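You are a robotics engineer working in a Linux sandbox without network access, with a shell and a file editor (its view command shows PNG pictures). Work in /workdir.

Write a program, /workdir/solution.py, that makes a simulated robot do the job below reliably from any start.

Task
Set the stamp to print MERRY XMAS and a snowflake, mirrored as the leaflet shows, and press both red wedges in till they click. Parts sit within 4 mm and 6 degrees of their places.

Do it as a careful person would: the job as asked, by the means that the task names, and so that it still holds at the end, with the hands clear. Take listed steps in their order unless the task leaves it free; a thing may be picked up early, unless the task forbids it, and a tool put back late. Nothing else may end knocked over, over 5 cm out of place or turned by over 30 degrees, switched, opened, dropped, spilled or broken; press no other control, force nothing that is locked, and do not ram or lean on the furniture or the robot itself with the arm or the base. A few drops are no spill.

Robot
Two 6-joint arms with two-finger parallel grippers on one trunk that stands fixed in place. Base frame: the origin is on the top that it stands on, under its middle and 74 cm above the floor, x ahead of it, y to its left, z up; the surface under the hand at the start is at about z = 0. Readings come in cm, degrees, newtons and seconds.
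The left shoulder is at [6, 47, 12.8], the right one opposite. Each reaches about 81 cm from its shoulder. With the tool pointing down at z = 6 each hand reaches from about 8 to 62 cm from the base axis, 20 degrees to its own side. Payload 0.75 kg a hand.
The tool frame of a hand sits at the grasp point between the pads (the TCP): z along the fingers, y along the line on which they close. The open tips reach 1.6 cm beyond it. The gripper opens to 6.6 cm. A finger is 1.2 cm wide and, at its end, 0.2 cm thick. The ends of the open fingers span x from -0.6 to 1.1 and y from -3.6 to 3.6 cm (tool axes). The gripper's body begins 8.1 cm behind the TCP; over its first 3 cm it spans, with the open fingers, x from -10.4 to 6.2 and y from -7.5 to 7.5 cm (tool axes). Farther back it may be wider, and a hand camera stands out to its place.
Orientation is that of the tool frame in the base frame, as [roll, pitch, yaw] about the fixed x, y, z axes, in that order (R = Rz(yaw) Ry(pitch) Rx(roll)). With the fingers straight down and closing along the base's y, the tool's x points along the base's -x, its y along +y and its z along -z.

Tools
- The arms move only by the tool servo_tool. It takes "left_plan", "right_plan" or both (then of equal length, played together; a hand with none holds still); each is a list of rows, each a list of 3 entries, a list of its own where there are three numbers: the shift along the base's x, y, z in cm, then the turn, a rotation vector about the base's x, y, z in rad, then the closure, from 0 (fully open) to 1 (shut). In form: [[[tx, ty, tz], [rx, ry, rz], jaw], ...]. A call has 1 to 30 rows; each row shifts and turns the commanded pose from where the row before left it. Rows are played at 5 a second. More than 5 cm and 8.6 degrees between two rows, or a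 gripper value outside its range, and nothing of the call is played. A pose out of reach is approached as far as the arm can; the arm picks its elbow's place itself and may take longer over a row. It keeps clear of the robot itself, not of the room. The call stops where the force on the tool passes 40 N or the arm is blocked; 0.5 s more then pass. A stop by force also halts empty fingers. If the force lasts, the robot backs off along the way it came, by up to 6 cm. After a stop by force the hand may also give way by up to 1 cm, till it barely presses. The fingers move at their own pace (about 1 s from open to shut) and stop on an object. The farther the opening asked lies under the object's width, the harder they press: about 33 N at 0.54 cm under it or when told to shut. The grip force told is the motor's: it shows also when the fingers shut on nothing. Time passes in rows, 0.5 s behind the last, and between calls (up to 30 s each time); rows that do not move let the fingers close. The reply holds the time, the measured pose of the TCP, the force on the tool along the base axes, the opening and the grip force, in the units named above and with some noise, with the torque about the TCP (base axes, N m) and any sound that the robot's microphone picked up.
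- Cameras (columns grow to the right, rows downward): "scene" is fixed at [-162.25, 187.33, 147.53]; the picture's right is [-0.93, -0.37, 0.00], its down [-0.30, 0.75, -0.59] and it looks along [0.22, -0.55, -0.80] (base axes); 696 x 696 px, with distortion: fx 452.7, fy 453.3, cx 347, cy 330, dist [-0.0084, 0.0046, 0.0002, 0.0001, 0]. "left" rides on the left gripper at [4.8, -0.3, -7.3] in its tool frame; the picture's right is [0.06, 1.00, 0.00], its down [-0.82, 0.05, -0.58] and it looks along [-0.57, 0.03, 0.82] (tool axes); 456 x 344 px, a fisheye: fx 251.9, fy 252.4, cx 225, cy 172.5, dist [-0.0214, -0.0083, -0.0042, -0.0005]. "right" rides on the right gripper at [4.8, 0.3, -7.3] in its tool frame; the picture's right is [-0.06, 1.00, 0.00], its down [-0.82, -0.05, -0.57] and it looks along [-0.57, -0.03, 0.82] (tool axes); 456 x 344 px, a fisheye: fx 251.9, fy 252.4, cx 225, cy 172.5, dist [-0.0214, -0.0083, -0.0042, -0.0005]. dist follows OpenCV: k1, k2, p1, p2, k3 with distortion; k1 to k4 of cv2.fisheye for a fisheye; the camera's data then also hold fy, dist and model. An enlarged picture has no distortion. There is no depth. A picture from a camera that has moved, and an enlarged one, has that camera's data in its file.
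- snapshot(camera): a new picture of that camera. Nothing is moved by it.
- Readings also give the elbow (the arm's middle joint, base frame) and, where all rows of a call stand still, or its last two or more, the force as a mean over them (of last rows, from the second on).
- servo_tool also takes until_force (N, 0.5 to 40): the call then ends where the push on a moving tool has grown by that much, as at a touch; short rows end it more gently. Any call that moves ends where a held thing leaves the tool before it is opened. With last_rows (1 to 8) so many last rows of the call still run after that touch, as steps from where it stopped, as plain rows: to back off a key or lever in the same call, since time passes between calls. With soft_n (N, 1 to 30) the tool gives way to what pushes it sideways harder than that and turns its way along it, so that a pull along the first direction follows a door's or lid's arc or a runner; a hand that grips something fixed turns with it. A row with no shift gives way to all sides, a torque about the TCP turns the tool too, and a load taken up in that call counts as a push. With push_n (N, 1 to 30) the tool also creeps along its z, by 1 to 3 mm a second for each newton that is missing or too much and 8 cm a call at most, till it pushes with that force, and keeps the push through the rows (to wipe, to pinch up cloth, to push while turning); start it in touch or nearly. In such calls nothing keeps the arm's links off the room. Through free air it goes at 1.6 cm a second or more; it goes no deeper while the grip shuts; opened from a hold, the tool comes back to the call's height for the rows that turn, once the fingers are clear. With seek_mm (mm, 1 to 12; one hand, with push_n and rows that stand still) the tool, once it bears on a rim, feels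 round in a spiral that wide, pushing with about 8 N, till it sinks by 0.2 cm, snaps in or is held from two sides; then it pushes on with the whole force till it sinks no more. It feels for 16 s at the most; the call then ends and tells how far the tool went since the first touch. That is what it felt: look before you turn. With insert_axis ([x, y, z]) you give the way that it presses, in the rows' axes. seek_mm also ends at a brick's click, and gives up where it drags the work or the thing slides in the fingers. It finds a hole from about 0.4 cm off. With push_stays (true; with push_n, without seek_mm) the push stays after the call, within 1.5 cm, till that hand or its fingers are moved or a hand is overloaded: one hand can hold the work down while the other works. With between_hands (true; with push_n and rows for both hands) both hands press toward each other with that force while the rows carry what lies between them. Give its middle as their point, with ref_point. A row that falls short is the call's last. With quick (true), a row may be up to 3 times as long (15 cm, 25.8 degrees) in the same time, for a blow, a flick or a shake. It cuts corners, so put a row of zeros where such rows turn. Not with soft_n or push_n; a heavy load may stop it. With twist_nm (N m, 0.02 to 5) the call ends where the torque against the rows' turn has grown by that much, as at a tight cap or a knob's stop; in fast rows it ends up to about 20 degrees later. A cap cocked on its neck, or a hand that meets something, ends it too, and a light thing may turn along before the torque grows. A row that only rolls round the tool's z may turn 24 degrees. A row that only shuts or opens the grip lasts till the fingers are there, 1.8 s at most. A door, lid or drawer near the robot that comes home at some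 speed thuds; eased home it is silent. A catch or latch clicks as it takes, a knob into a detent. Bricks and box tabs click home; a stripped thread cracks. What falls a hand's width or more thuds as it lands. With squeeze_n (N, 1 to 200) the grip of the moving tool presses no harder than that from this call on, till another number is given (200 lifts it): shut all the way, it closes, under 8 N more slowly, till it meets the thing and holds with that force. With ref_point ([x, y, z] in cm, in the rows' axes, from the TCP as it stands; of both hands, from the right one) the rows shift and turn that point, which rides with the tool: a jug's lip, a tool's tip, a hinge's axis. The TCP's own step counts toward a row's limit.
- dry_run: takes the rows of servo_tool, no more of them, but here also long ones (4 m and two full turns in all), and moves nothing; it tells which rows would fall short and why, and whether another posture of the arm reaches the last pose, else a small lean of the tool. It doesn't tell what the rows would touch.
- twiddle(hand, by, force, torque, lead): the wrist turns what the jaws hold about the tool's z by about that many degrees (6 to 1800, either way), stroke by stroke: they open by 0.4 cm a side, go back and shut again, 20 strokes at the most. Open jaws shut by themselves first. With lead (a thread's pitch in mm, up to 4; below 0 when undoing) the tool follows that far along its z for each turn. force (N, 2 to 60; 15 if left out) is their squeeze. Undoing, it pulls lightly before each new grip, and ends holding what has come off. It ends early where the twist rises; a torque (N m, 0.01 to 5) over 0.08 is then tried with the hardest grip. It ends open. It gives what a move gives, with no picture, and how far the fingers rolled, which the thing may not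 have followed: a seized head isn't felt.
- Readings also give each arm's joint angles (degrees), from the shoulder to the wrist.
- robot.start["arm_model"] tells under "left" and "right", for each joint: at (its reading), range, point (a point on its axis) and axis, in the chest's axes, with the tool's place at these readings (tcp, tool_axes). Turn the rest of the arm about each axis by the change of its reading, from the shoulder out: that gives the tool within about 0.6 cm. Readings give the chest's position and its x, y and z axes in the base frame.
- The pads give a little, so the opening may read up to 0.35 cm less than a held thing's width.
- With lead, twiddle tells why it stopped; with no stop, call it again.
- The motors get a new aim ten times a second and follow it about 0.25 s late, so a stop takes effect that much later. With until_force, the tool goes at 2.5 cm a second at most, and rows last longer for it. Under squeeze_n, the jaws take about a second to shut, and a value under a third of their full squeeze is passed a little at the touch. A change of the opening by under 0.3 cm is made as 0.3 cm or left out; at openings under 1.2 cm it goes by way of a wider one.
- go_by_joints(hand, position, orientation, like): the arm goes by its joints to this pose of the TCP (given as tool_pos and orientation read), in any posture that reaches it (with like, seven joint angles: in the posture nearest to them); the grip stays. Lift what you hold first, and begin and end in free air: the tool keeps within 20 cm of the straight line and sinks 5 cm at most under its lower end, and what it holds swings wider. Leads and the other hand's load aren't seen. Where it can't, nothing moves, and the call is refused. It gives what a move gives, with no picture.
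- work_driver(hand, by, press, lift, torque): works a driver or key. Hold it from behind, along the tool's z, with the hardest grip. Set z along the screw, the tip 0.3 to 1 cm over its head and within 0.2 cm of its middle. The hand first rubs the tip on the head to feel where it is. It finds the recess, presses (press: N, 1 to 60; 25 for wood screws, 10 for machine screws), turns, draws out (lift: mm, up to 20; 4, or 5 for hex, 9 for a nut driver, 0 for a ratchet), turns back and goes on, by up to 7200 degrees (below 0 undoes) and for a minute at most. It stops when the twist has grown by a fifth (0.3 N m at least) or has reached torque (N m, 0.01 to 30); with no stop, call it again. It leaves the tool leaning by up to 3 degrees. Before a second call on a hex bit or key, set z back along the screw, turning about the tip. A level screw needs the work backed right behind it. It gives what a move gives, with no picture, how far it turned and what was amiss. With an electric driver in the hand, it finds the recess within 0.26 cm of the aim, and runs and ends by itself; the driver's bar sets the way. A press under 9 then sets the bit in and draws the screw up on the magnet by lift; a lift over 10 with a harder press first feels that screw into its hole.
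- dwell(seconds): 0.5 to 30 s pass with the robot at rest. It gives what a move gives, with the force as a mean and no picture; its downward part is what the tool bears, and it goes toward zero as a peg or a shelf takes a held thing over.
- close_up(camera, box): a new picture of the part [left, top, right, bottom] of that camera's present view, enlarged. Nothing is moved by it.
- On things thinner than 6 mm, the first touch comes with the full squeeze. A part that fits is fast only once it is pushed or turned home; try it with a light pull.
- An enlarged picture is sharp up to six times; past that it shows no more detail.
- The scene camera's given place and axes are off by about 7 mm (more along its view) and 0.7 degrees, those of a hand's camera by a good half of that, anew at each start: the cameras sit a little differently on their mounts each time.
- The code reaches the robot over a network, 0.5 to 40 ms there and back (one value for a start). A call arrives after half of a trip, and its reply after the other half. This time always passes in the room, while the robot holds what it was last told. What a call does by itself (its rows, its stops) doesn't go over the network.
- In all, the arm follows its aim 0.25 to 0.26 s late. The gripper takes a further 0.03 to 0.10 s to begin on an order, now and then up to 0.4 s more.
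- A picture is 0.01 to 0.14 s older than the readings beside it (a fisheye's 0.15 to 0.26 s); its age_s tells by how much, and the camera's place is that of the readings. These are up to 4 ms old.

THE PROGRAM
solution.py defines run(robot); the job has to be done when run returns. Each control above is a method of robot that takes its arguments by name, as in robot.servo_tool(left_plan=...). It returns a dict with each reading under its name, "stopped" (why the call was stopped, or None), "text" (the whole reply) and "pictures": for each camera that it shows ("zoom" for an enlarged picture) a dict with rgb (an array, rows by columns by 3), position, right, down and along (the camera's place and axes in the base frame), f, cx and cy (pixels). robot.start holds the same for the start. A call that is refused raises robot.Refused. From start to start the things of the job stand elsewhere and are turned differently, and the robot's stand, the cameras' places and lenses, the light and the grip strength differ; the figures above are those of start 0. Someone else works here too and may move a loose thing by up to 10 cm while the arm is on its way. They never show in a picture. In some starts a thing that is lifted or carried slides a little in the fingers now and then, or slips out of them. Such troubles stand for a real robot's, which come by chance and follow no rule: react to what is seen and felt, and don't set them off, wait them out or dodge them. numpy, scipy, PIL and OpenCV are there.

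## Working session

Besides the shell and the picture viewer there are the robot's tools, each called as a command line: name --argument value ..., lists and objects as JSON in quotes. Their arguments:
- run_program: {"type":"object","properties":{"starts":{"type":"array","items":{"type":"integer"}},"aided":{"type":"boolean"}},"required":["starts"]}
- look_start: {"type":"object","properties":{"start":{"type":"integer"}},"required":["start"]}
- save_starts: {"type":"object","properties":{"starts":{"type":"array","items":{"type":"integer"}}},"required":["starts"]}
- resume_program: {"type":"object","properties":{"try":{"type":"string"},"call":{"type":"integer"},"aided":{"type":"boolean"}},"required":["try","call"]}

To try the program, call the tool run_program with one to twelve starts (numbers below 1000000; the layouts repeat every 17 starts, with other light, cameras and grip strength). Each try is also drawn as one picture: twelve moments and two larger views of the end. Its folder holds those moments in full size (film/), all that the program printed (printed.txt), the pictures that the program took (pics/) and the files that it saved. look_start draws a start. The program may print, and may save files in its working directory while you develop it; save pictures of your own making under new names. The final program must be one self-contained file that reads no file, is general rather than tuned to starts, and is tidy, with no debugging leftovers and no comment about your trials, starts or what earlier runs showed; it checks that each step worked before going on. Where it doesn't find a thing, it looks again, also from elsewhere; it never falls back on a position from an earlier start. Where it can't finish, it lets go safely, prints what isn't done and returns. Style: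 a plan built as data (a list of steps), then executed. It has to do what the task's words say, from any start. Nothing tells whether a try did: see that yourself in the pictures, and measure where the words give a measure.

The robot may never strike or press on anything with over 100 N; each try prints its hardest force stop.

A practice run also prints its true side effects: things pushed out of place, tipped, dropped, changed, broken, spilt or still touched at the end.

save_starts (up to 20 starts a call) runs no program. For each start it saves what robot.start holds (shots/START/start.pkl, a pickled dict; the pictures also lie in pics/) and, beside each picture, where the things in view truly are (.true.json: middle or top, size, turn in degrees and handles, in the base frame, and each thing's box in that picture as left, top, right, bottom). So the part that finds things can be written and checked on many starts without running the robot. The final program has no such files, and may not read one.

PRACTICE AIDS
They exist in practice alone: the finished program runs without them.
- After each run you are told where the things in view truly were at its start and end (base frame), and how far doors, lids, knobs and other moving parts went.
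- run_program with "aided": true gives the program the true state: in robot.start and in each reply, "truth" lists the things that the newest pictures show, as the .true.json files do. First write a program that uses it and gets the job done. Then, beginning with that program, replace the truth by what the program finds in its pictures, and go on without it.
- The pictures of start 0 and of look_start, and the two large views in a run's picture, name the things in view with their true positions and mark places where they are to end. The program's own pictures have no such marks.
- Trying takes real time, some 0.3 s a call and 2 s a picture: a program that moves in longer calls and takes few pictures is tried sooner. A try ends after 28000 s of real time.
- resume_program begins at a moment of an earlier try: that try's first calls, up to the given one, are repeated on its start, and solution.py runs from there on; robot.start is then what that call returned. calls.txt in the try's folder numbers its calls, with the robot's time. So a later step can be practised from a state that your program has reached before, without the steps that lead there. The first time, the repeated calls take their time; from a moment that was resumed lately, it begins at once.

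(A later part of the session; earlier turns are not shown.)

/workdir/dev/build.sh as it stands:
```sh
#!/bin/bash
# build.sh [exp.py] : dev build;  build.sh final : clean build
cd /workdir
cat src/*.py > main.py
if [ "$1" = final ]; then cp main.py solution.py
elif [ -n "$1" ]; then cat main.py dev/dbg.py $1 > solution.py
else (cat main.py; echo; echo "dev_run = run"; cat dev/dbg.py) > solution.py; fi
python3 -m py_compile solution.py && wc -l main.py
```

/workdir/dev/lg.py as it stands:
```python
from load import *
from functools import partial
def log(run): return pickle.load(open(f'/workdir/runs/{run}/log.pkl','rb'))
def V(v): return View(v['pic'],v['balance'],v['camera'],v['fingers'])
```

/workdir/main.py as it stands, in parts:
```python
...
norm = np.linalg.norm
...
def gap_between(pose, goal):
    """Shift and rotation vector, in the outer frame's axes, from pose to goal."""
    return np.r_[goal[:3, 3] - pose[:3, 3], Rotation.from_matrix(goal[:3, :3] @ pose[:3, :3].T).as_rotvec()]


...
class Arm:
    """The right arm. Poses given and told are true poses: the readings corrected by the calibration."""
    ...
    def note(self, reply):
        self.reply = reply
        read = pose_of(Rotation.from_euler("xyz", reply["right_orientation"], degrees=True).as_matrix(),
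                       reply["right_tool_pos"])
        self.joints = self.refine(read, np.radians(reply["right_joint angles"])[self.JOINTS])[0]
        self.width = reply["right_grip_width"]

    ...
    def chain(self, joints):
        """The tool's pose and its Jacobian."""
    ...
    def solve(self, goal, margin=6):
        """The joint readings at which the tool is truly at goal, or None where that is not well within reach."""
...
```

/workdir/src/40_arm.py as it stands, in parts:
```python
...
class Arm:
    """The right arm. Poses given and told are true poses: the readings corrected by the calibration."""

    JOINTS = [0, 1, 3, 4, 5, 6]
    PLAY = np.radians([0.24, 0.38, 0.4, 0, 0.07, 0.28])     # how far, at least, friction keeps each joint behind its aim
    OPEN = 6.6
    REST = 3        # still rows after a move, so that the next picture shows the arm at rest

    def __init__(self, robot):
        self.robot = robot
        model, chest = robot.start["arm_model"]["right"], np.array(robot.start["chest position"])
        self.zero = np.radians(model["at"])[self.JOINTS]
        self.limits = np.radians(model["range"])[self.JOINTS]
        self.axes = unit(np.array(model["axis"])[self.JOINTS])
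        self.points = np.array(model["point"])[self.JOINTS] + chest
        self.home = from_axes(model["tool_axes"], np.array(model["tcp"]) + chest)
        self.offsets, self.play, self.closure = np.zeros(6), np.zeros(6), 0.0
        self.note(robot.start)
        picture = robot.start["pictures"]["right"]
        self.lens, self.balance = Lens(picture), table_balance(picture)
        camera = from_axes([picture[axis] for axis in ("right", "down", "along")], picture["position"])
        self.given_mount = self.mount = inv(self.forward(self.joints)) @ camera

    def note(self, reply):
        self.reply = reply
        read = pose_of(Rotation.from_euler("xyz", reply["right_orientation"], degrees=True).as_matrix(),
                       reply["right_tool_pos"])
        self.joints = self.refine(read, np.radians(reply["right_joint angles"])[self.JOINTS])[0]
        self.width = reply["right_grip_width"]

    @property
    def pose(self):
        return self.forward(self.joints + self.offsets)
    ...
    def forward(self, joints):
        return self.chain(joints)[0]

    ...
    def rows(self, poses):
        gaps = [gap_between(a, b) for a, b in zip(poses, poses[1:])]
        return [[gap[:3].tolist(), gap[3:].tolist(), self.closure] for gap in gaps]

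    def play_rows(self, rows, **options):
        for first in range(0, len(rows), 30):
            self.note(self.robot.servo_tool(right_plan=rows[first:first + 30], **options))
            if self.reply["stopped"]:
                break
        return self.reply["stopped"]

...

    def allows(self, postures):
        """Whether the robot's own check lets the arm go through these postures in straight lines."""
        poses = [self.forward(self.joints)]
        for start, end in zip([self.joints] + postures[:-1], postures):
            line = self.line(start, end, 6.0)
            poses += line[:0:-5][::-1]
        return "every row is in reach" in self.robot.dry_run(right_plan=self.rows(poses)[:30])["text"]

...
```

View /workdir/dev/a.png

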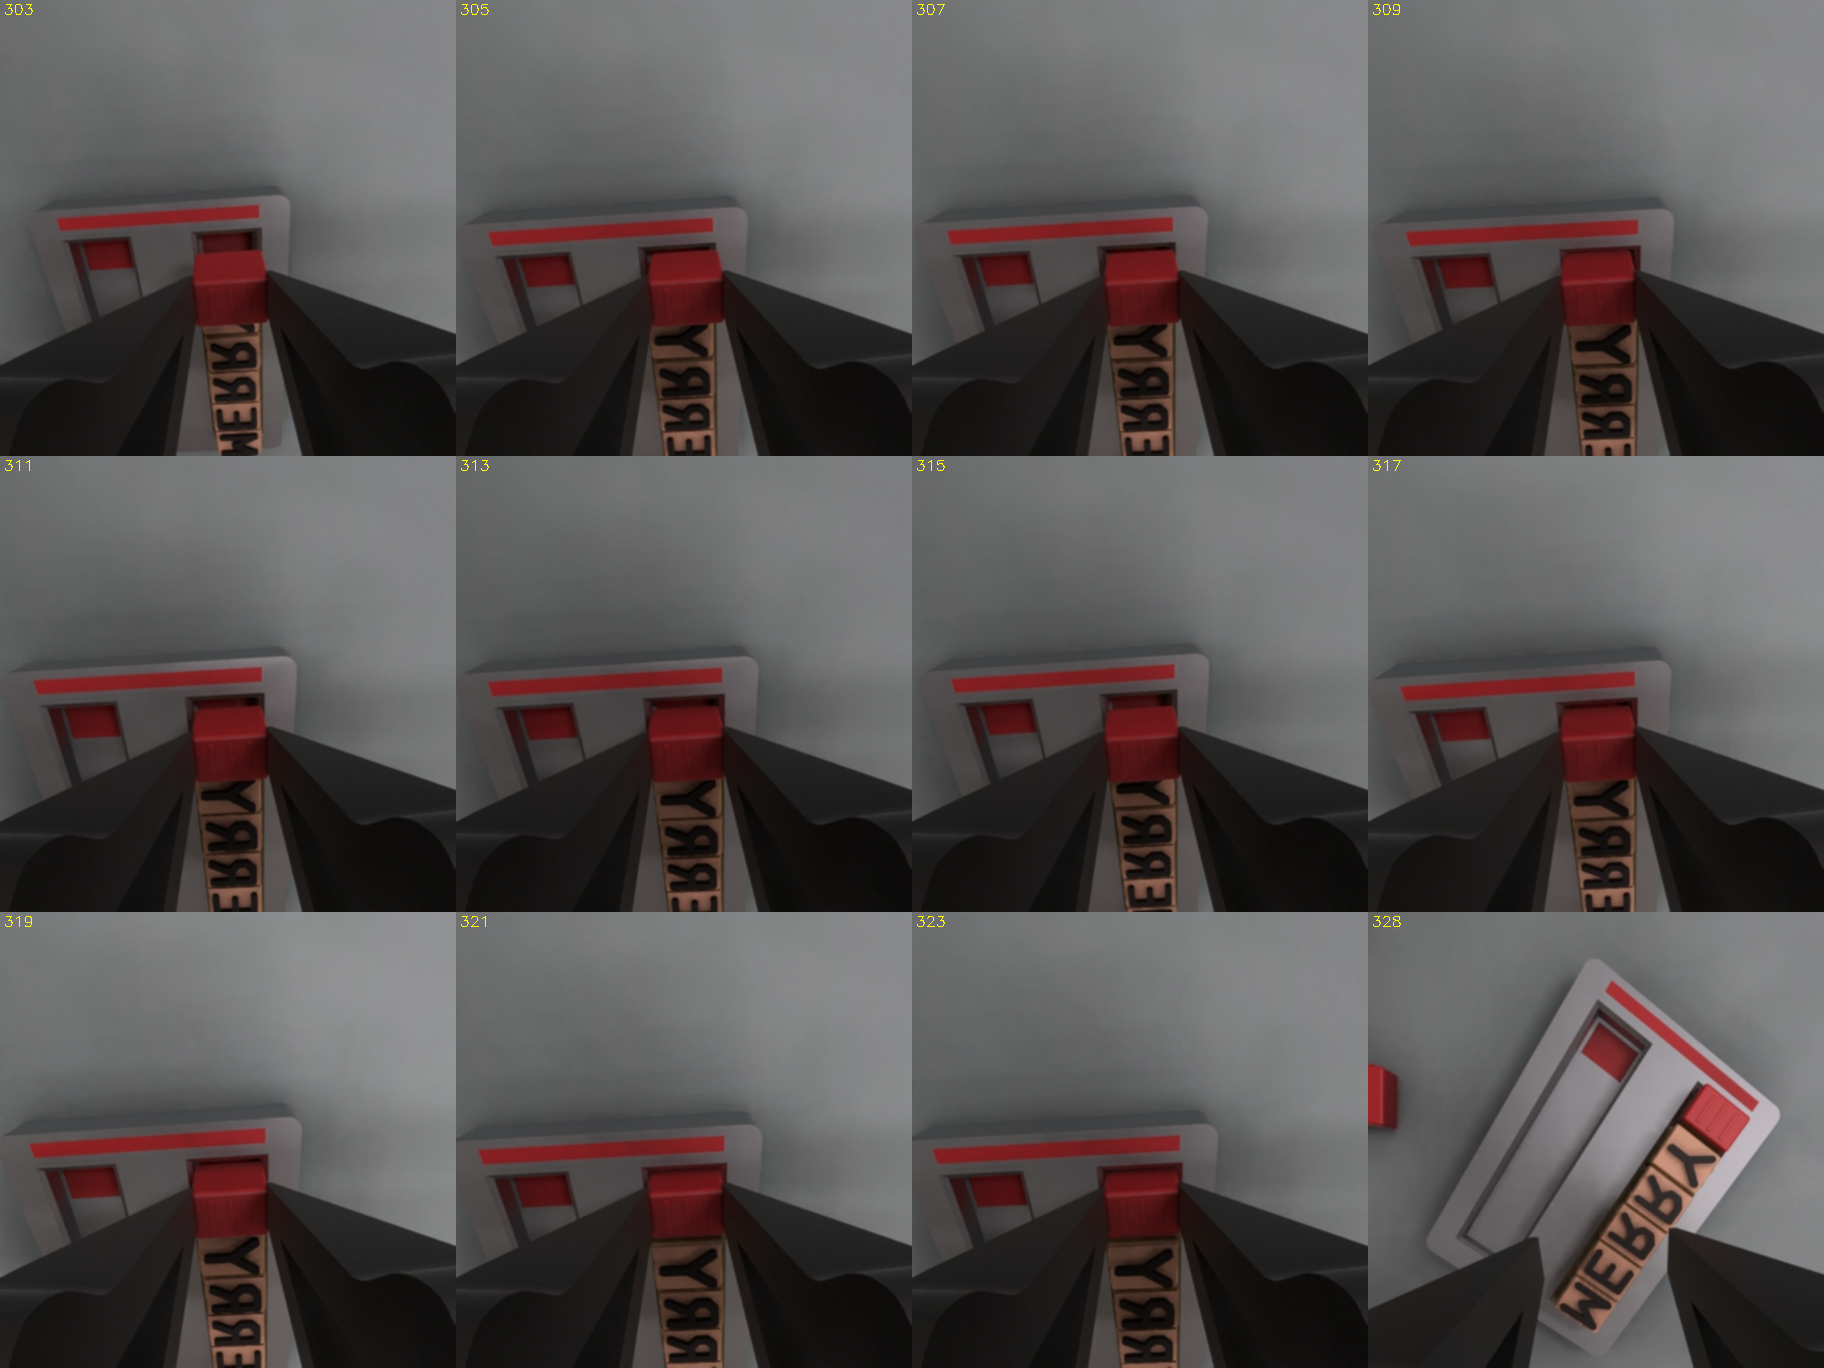

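```bash
cd /workdir && cat > dev/e4.py <<'E'

def dev_run(robot):
    import re
    for i in range(8):
        r = robot.servo_tool(right_plan=[[[0,0,-0.25],[0,0,0],1.0]]+[[[0,0,0],[0,0,0],1.0]]*3)
        extra = [l for l in r['text'].split('\n') if not re.match(r'(left|right|chest|time)', l)]
        print(i, r['right_tool_pos'], r['right_mean force'], r['stopped'], extra, [k for k in r if not re.match(r'(left|right|chest|time)', k)])
        z = robot.close_up(camera='right', box=[150,100,300,250])
        print([ (t['name'], t.get('middle'), t.get('top')) for t in z['truth'] if 'wedge' in t['name']])
        if r['stopped']: break
    r = robot.servo_tool(right_plan=[[[0,0,0.5],[0,0,0],1.0]]*4+[[[0,0,0],[0,0,0],1.0]]*3)
    print(r['right_tool_pos'], r['right_mean force'], r['text'][:100])
    z = robot.close_up(camera='right', box=[150,100,300,250])
    print([t for t in z['truth'] if 'wedge' in t['name']])
E
dev/build.sh dev/e4.py
```

```text
1148 main.py
```

resume_program --try "013_start1" --call 323 --aided true

```text
start 1: the program ran to its end; ended at 368 s after 18 calls; force stops 0; side effects: type wedge is still touched; picture: runs/014_start1/film.png
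truly, at the start (base frame, cm): type holder middle [38.0, -21.6, 0.8], turned 1.0 degrees; letter m block middle [24.6, -9.4, 1.3], turned -174.0 degrees; letter e block middle [32.1, -13.2, 1.3], turned -124.0 degrees; letter r block middle [27.5, -2.5, 1.3], turned -5.0 degrees; letter r block middle [24.1, -23.6, 1.3], turned -174.0 degrees; letter y block middle [29.5, -54.3, 1.3], turned 107.0 degrees; letter x block middle [26.3, -30.0, 1.3], turned -68.0 degrees; letter m block middle [25.2, -34.2, 1.3], turned -68.0 degrees; letter a block middle [35.4, -40.4, 1.3], turned -159.0 degrees; letter s block middle [44.5, -4.5, 1.3], turned -74.0 degrees; snowflake block middle [35.9, -35.4, 1.3], turned -66.0 degrees; red wedge middle [40.6, -30.6, 0.7], turned 28.0 degrees; red wedge middle [18.4, -33.6, 0.7], turned 105.0 degrees; thick rainbow tag middle [40.5, 49.3, 2.3], turned -90.0 degrees; rainbow trimmings board middle [34.0, 46.0, 1.1], turned -90.0 degrees; sample card middle [43.5, 27.5, 0.5], turned -90.0 degrees
truly, at the end (base frame, cm): type holder middle [38.0, -21.6, 0.8], turned 1.0 degrees; letter m block middle [24.6, -9.4, 1.3], turned -174.0 degrees; letter e block middle [40.4, -19.3, 1.9], turned 1.0 degrees; letter r block middle [37.2, -19.4, 1.9], turned 1.0 degrees; letter r block middle [38.8, -19.4, 1.9], turned 1.0 degrees; letter y block middle [35.6, -19.4, 1.9], turned 1.0 degrees; letter x block middle [26.3, -30.0, 1.3], turned -68.0 degrees; letter m block middle [42.0, -19.3, 1.9], turned 1.0 degrees; letter a block middle [35.4, -40.4, 1.3], turned -159.0 degrees; letter s block middle [44.5, -4.5, 1.3], turned -74.0 degrees; snowflake block middle [35.9, -35.4, 1.3], turned -66.0 degrees; red wedge middle [34.0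, -19.5, 1.7], turned 2.0 degrees; thick rainbow tag middle [40.5, 49.3, 2.3], turned -90.0 degrees; rainbow trimmings board middle [34.0, 46.0, 1.1], turned -90.0 degrees; thick burgundy tag middle [40.5, 5.7, 2.3], turned -90.0 degrees; stamp leaflet middle [60.6, -25.6, 13.3], turned -90.0 degrees
0 [33.87, -18.83, 3.9] [-4.53, -2.8, 18.28] None ['heard: snap'] ['stopped', 'text', 'heard', 'truth', 'pictures']
[('red wedge', None, None), ('red wedge', None, None)]
1 [33.87, -18.82, 3.88] [-5.9, -4.39, 20.68] None [] ['stopped', 'text', 'truth', 'pictures']
[('red wedge', None, None), ('red wedge', None, None)]
2 [33.89, -18.81, 3.81] [-5.8, -5.0, 22.66] None [] ['stopped', 'text', 'truth', 'pictures']
[('red wedge', None, None), ('red wedge', None, None)]
3 [33.91, -18.81, 3.76] [-6.52, -5.52, 23.26] None [] ['stopped', 'text', 'truth', 'pictures']
[('red wedge', None, None), ('red wedge', None, None)]
4 [33.95, -18.82, 3.67] [-6.61, -5.83, 26.04] None [] ['stopped', 'text', 'truth', 'pictures']
[('red wedge', None, None), ('red wedge', None, None)]
5 [33.98, -18.82, 3.61] [-7.77, -7.2, 27.81] None [] ['stopped', 'text', 'truth', 'pictures']
[('red wedge', None, None), ('red wedge', None, None)]
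6 [34.01, -18.79, 3.44] [-8.54, -7.7, 29.97] None [] ['stopped', 'text', 'truth', 'pictures']
[('red wedge', None, None), ('red wedge', None, None)]
7 [34.05, -18.79, 3.37] [-8.97, -8.67, 32.37] None [] ['stopped', 'text', 'truth', 'pictures']
[('red wedge', None, None), ('red wedge', None, None)]
[34.05, -18.79, 3.41] [-0.47, 0.45, 2.12] time_s: 367.8
left_tool_pos: [39.53, 47.08, 23.87]
left_orientation: [180.0, -1.2, 179.9]
left_ft_fo
[{'name': 'red wedge', 'centre': [40.6, -30.6, 0.7], 'size': [1.4, 2.0, 2.0], 'yaw': 28.0, 'tilt': 90, 'foot_top_z': [0.0, 1.4]}, {'name': 'red wedge', 'centre': [34.0, -19.5, 1.7], 'size': [1.4, 2.0, 2.0], 'yaw': 2.0, 'tilt': 2, 'foot_top_z': [0.6, 2.7]}]
time 367.8 calls 18 pics 0 cpu 1
```

```bash
cd /workdir/dev
python3 - <<'E'
from lg import *
L=log('014_start1')
class R: pass
r=R(); r.start=pickle.load(open('../shots/1/start.pkl','rb'))
arm=Arm(r)
for c in L['calls']:
    if c[1]=='servo_tool':
        arm.note(c[3]); P,J=arm.chain(arm.joints)
        w=np.r_[c[3]['right_mean force'],np.array(c[3]['right_moment'])*100]
        print(c[3].get('heard'), np.degrees(arm.joints), 'tau',(J.T@w)/100, P[:3,3])
print(J)
print(np.degrees(np.linalg.solve(J,[0,0,-1.75,0,0,0])))
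E
```

```text
snap [ 43.98  15.69 107.05   3.21  55.71  42.98] tau [ 0.55 -6.41 -2.46  0.25  1.32 -0.03] [ 33.87 -18.83   3.9 ]
None [ 43.99  15.72 107.05   3.21  55.68  42.99] tau [ 0.44 -7.14 -2.28  0.28  1.76  0.02] [ 33.87 -18.82   3.88]
None [ 43.98  15.67 107.29   3.23  55.21  42.94] tau [ 0.21 -7.93 -2.71  0.23  1.75  0.05] [ 33.89 -18.81   3.81]
None [ 44.    15.71 107.35   3.15  55.04  43.  ] tau [ 0.28 -8.05 -2.5   0.25  1.96  0.04] [ 33.91 -18.81   3.76]
None [ 43.91  15.72 107.54   3.25  54.62  42.94] tau [ 0.19 -9.08 -3.07  0.27  2.02  0.06] [ 33.95 -18.82   3.67]
None [ 43.88  15.74 107.65   3.27  54.35  42.88] tau [ 0.15 -9.58 -2.83  0.19  2.39  0.05] [ 33.98 -18.82   3.61]
None [ 43.92  15.95 107.72   3.19  54.    42.95] tau [  0.22 -10.3   -2.98   0.26   2.6    0.06] [ 34.01 -18.79   3.44]
None [ 43.88  15.99 107.82   3.21  53.72  42.88] tau [  0.04 -11.12  -3.19   0.18   2.8    0.09] [ 34.05 -18.79   3.37]
None [ 43.88  16.1  107.55   3.19  54.17  42.92] tau [ 0.24 -1.12 -0.81  0.1  -0.28  0.01] [ 34.05 -18.79   3.41]
[[-28.23  -6.77 -26.36 -10.85 -14.83  -0.  ]
 [ 28.06  -6.51 -25.35  12.   -13.36  -0.  ]
 [  0.   -39.79 -25.75   0.75  -0.75  -0.  ]
 [  0.    -0.69  -0.69   0.6   -0.67  -0.  ]
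 [  0.     0.72   0.72   0.58   0.74   0.06]
 [  1.     0.    -0.    -0.55   0.05  -1.  ]]
[-0.    1.83  1.16  0.12 -2.98 -0.2 ]
```

```bash
cd /workdir && cp -r src dev/src_v1 && python3 - <<'E'
import re
def sub(f, a, b, n=1):
    s=open(f).read(); assert a in s, (f,a); open(f,'w').write(s.replace(a,b,n))

f='src/40_arm.py'
sub(f,'''    OPEN = 6.6
''','''    STIFFNESS = np.degrees([310, 310, 190, 150, 150, 100])  # N cm per rad
    HARDEST = 33    # N
    OPEN = 6.6
''')
sub(f,'''        self.offsets, self.play, self.closure = np.zeros(6), np.zeros(6), 0.0
''','''        self.offsets, self.play, self.closure, self.clicks = np.zeros(6), np.zeros(6), 0.0, 0
''')
sub(f,'''        self.width = reply["right_grip_width"]
''','''        self.width = reply["right_grip_width"]
        self.push = reply.get("right_mean force", reply["right_ft_force"])[2]
        self.clicks += any(sound in str(reply.get("heard")) for sound in ("snap", "click"))
''')
sub(f,'''    def allows(self, postures):''','''    def press(self):
        """Pushes straight down, ever harder, until something clicks or the push is at its limit; then lets up."""
        aim, clicks, start = self.joints + self.play, self.clicks, self.pose
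        step = -2.5 * self.chain(self.joints)[1][2] / self.STIFFNESS
        aims = [self.forward(aim)]
        while (self.clicks == clicks and self.push < self.HARDEST and len(aims) < 20
               and norm(gap_between(start, self.pose)[:3]) < 1.8):
            aims.append(self.forward(aim + len(aims) * step))
            if self.play_rows(self.rows(aims[-2:] + aims[-1:] * self.REST)):
                return
            print("   press", self.reply["right_mean force"], gap_between(start, self.pose)[:3], self.clicks)  # DEBUG
        self.play_rows(self.rows(aims[::-1] + aims[:1] * self.REST))

    def ease(self):
        """Raises the aim until the tool no longer bears on anything."""
        for _ in range(15):
            if self.push < 5:
                return
            self.play_rows([[[0, 0, 0.3], [0, 0, 0], self.closure]] + [[[0, 0, 0], [0, 0, 0], self.closure]] * self.REST)

    def allows(self, postures):''')
E
grep -c heard runs/013_start1/printed.txt; cd dev; python3 - <<'E'
from lg import *
L=log('013_start1')
print([(c[0],c[3]['heard']) for c in L['calls'] if 'heard' in c[3]])
print(set(c[3]['text'][:200] for c in L['calls'] if c[1]=='dry_run'))
print([c[3]['text'] for c in L['calls'] if c[1]=='close_up'][0])
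print(L['calls'][1][3].keys())
p=np.array([c[3]['right_mean force'] for c in L['calls'] if 'right_mean force' in c[3]]); print(np.percentile(p[:,2],[0,5,50,95,99,100]))
s=pickle.load(open('../shots/1/start.pkl','rb')); print(s.keys())
E
```

```text
0
[]
{'every row is in reach'}
1.92 times; it has an f, cx and cy of its own
dict_keys(['stopped', 'text', 'time_s', 'left_tool_pos', 'left_orientation', 'left_ft_force', 'left_mean force', 'left_moment', 'left_grip_width', 'left_grasp_force', 'left_joint angles', 'left_elbow', 'right_tool_pos', 'right_orientation', 'right_ft_force', 'right_mean force', 'right_moment', 'right_grip_width', 'right_grasp_force', 'right_joint angles', 'right_elbow', "right joints allow a turn about the tool's z of", 'chest position', 'chest axes', 'truth'])
[-3.8  -2.58  0.01  2.14  3.58 15.21]
dict_keys(['stopped', 'text', 'time_s', 'left_tool_pos', 'left_orientation', 'left_ft_force', 'left_moment', 'left_grip_width', 'left_grasp_force', 'left_joint angles', 'left_elbow', 'right_tool_pos', 'right_orientation', 'right_ft_force', 'right_moment', 'right_grip_width', 'right_grasp_force', 'right_joint angles', 'right_elbow', 'chest position', 'chest axes', 'pictures', 'arm_model'])
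```

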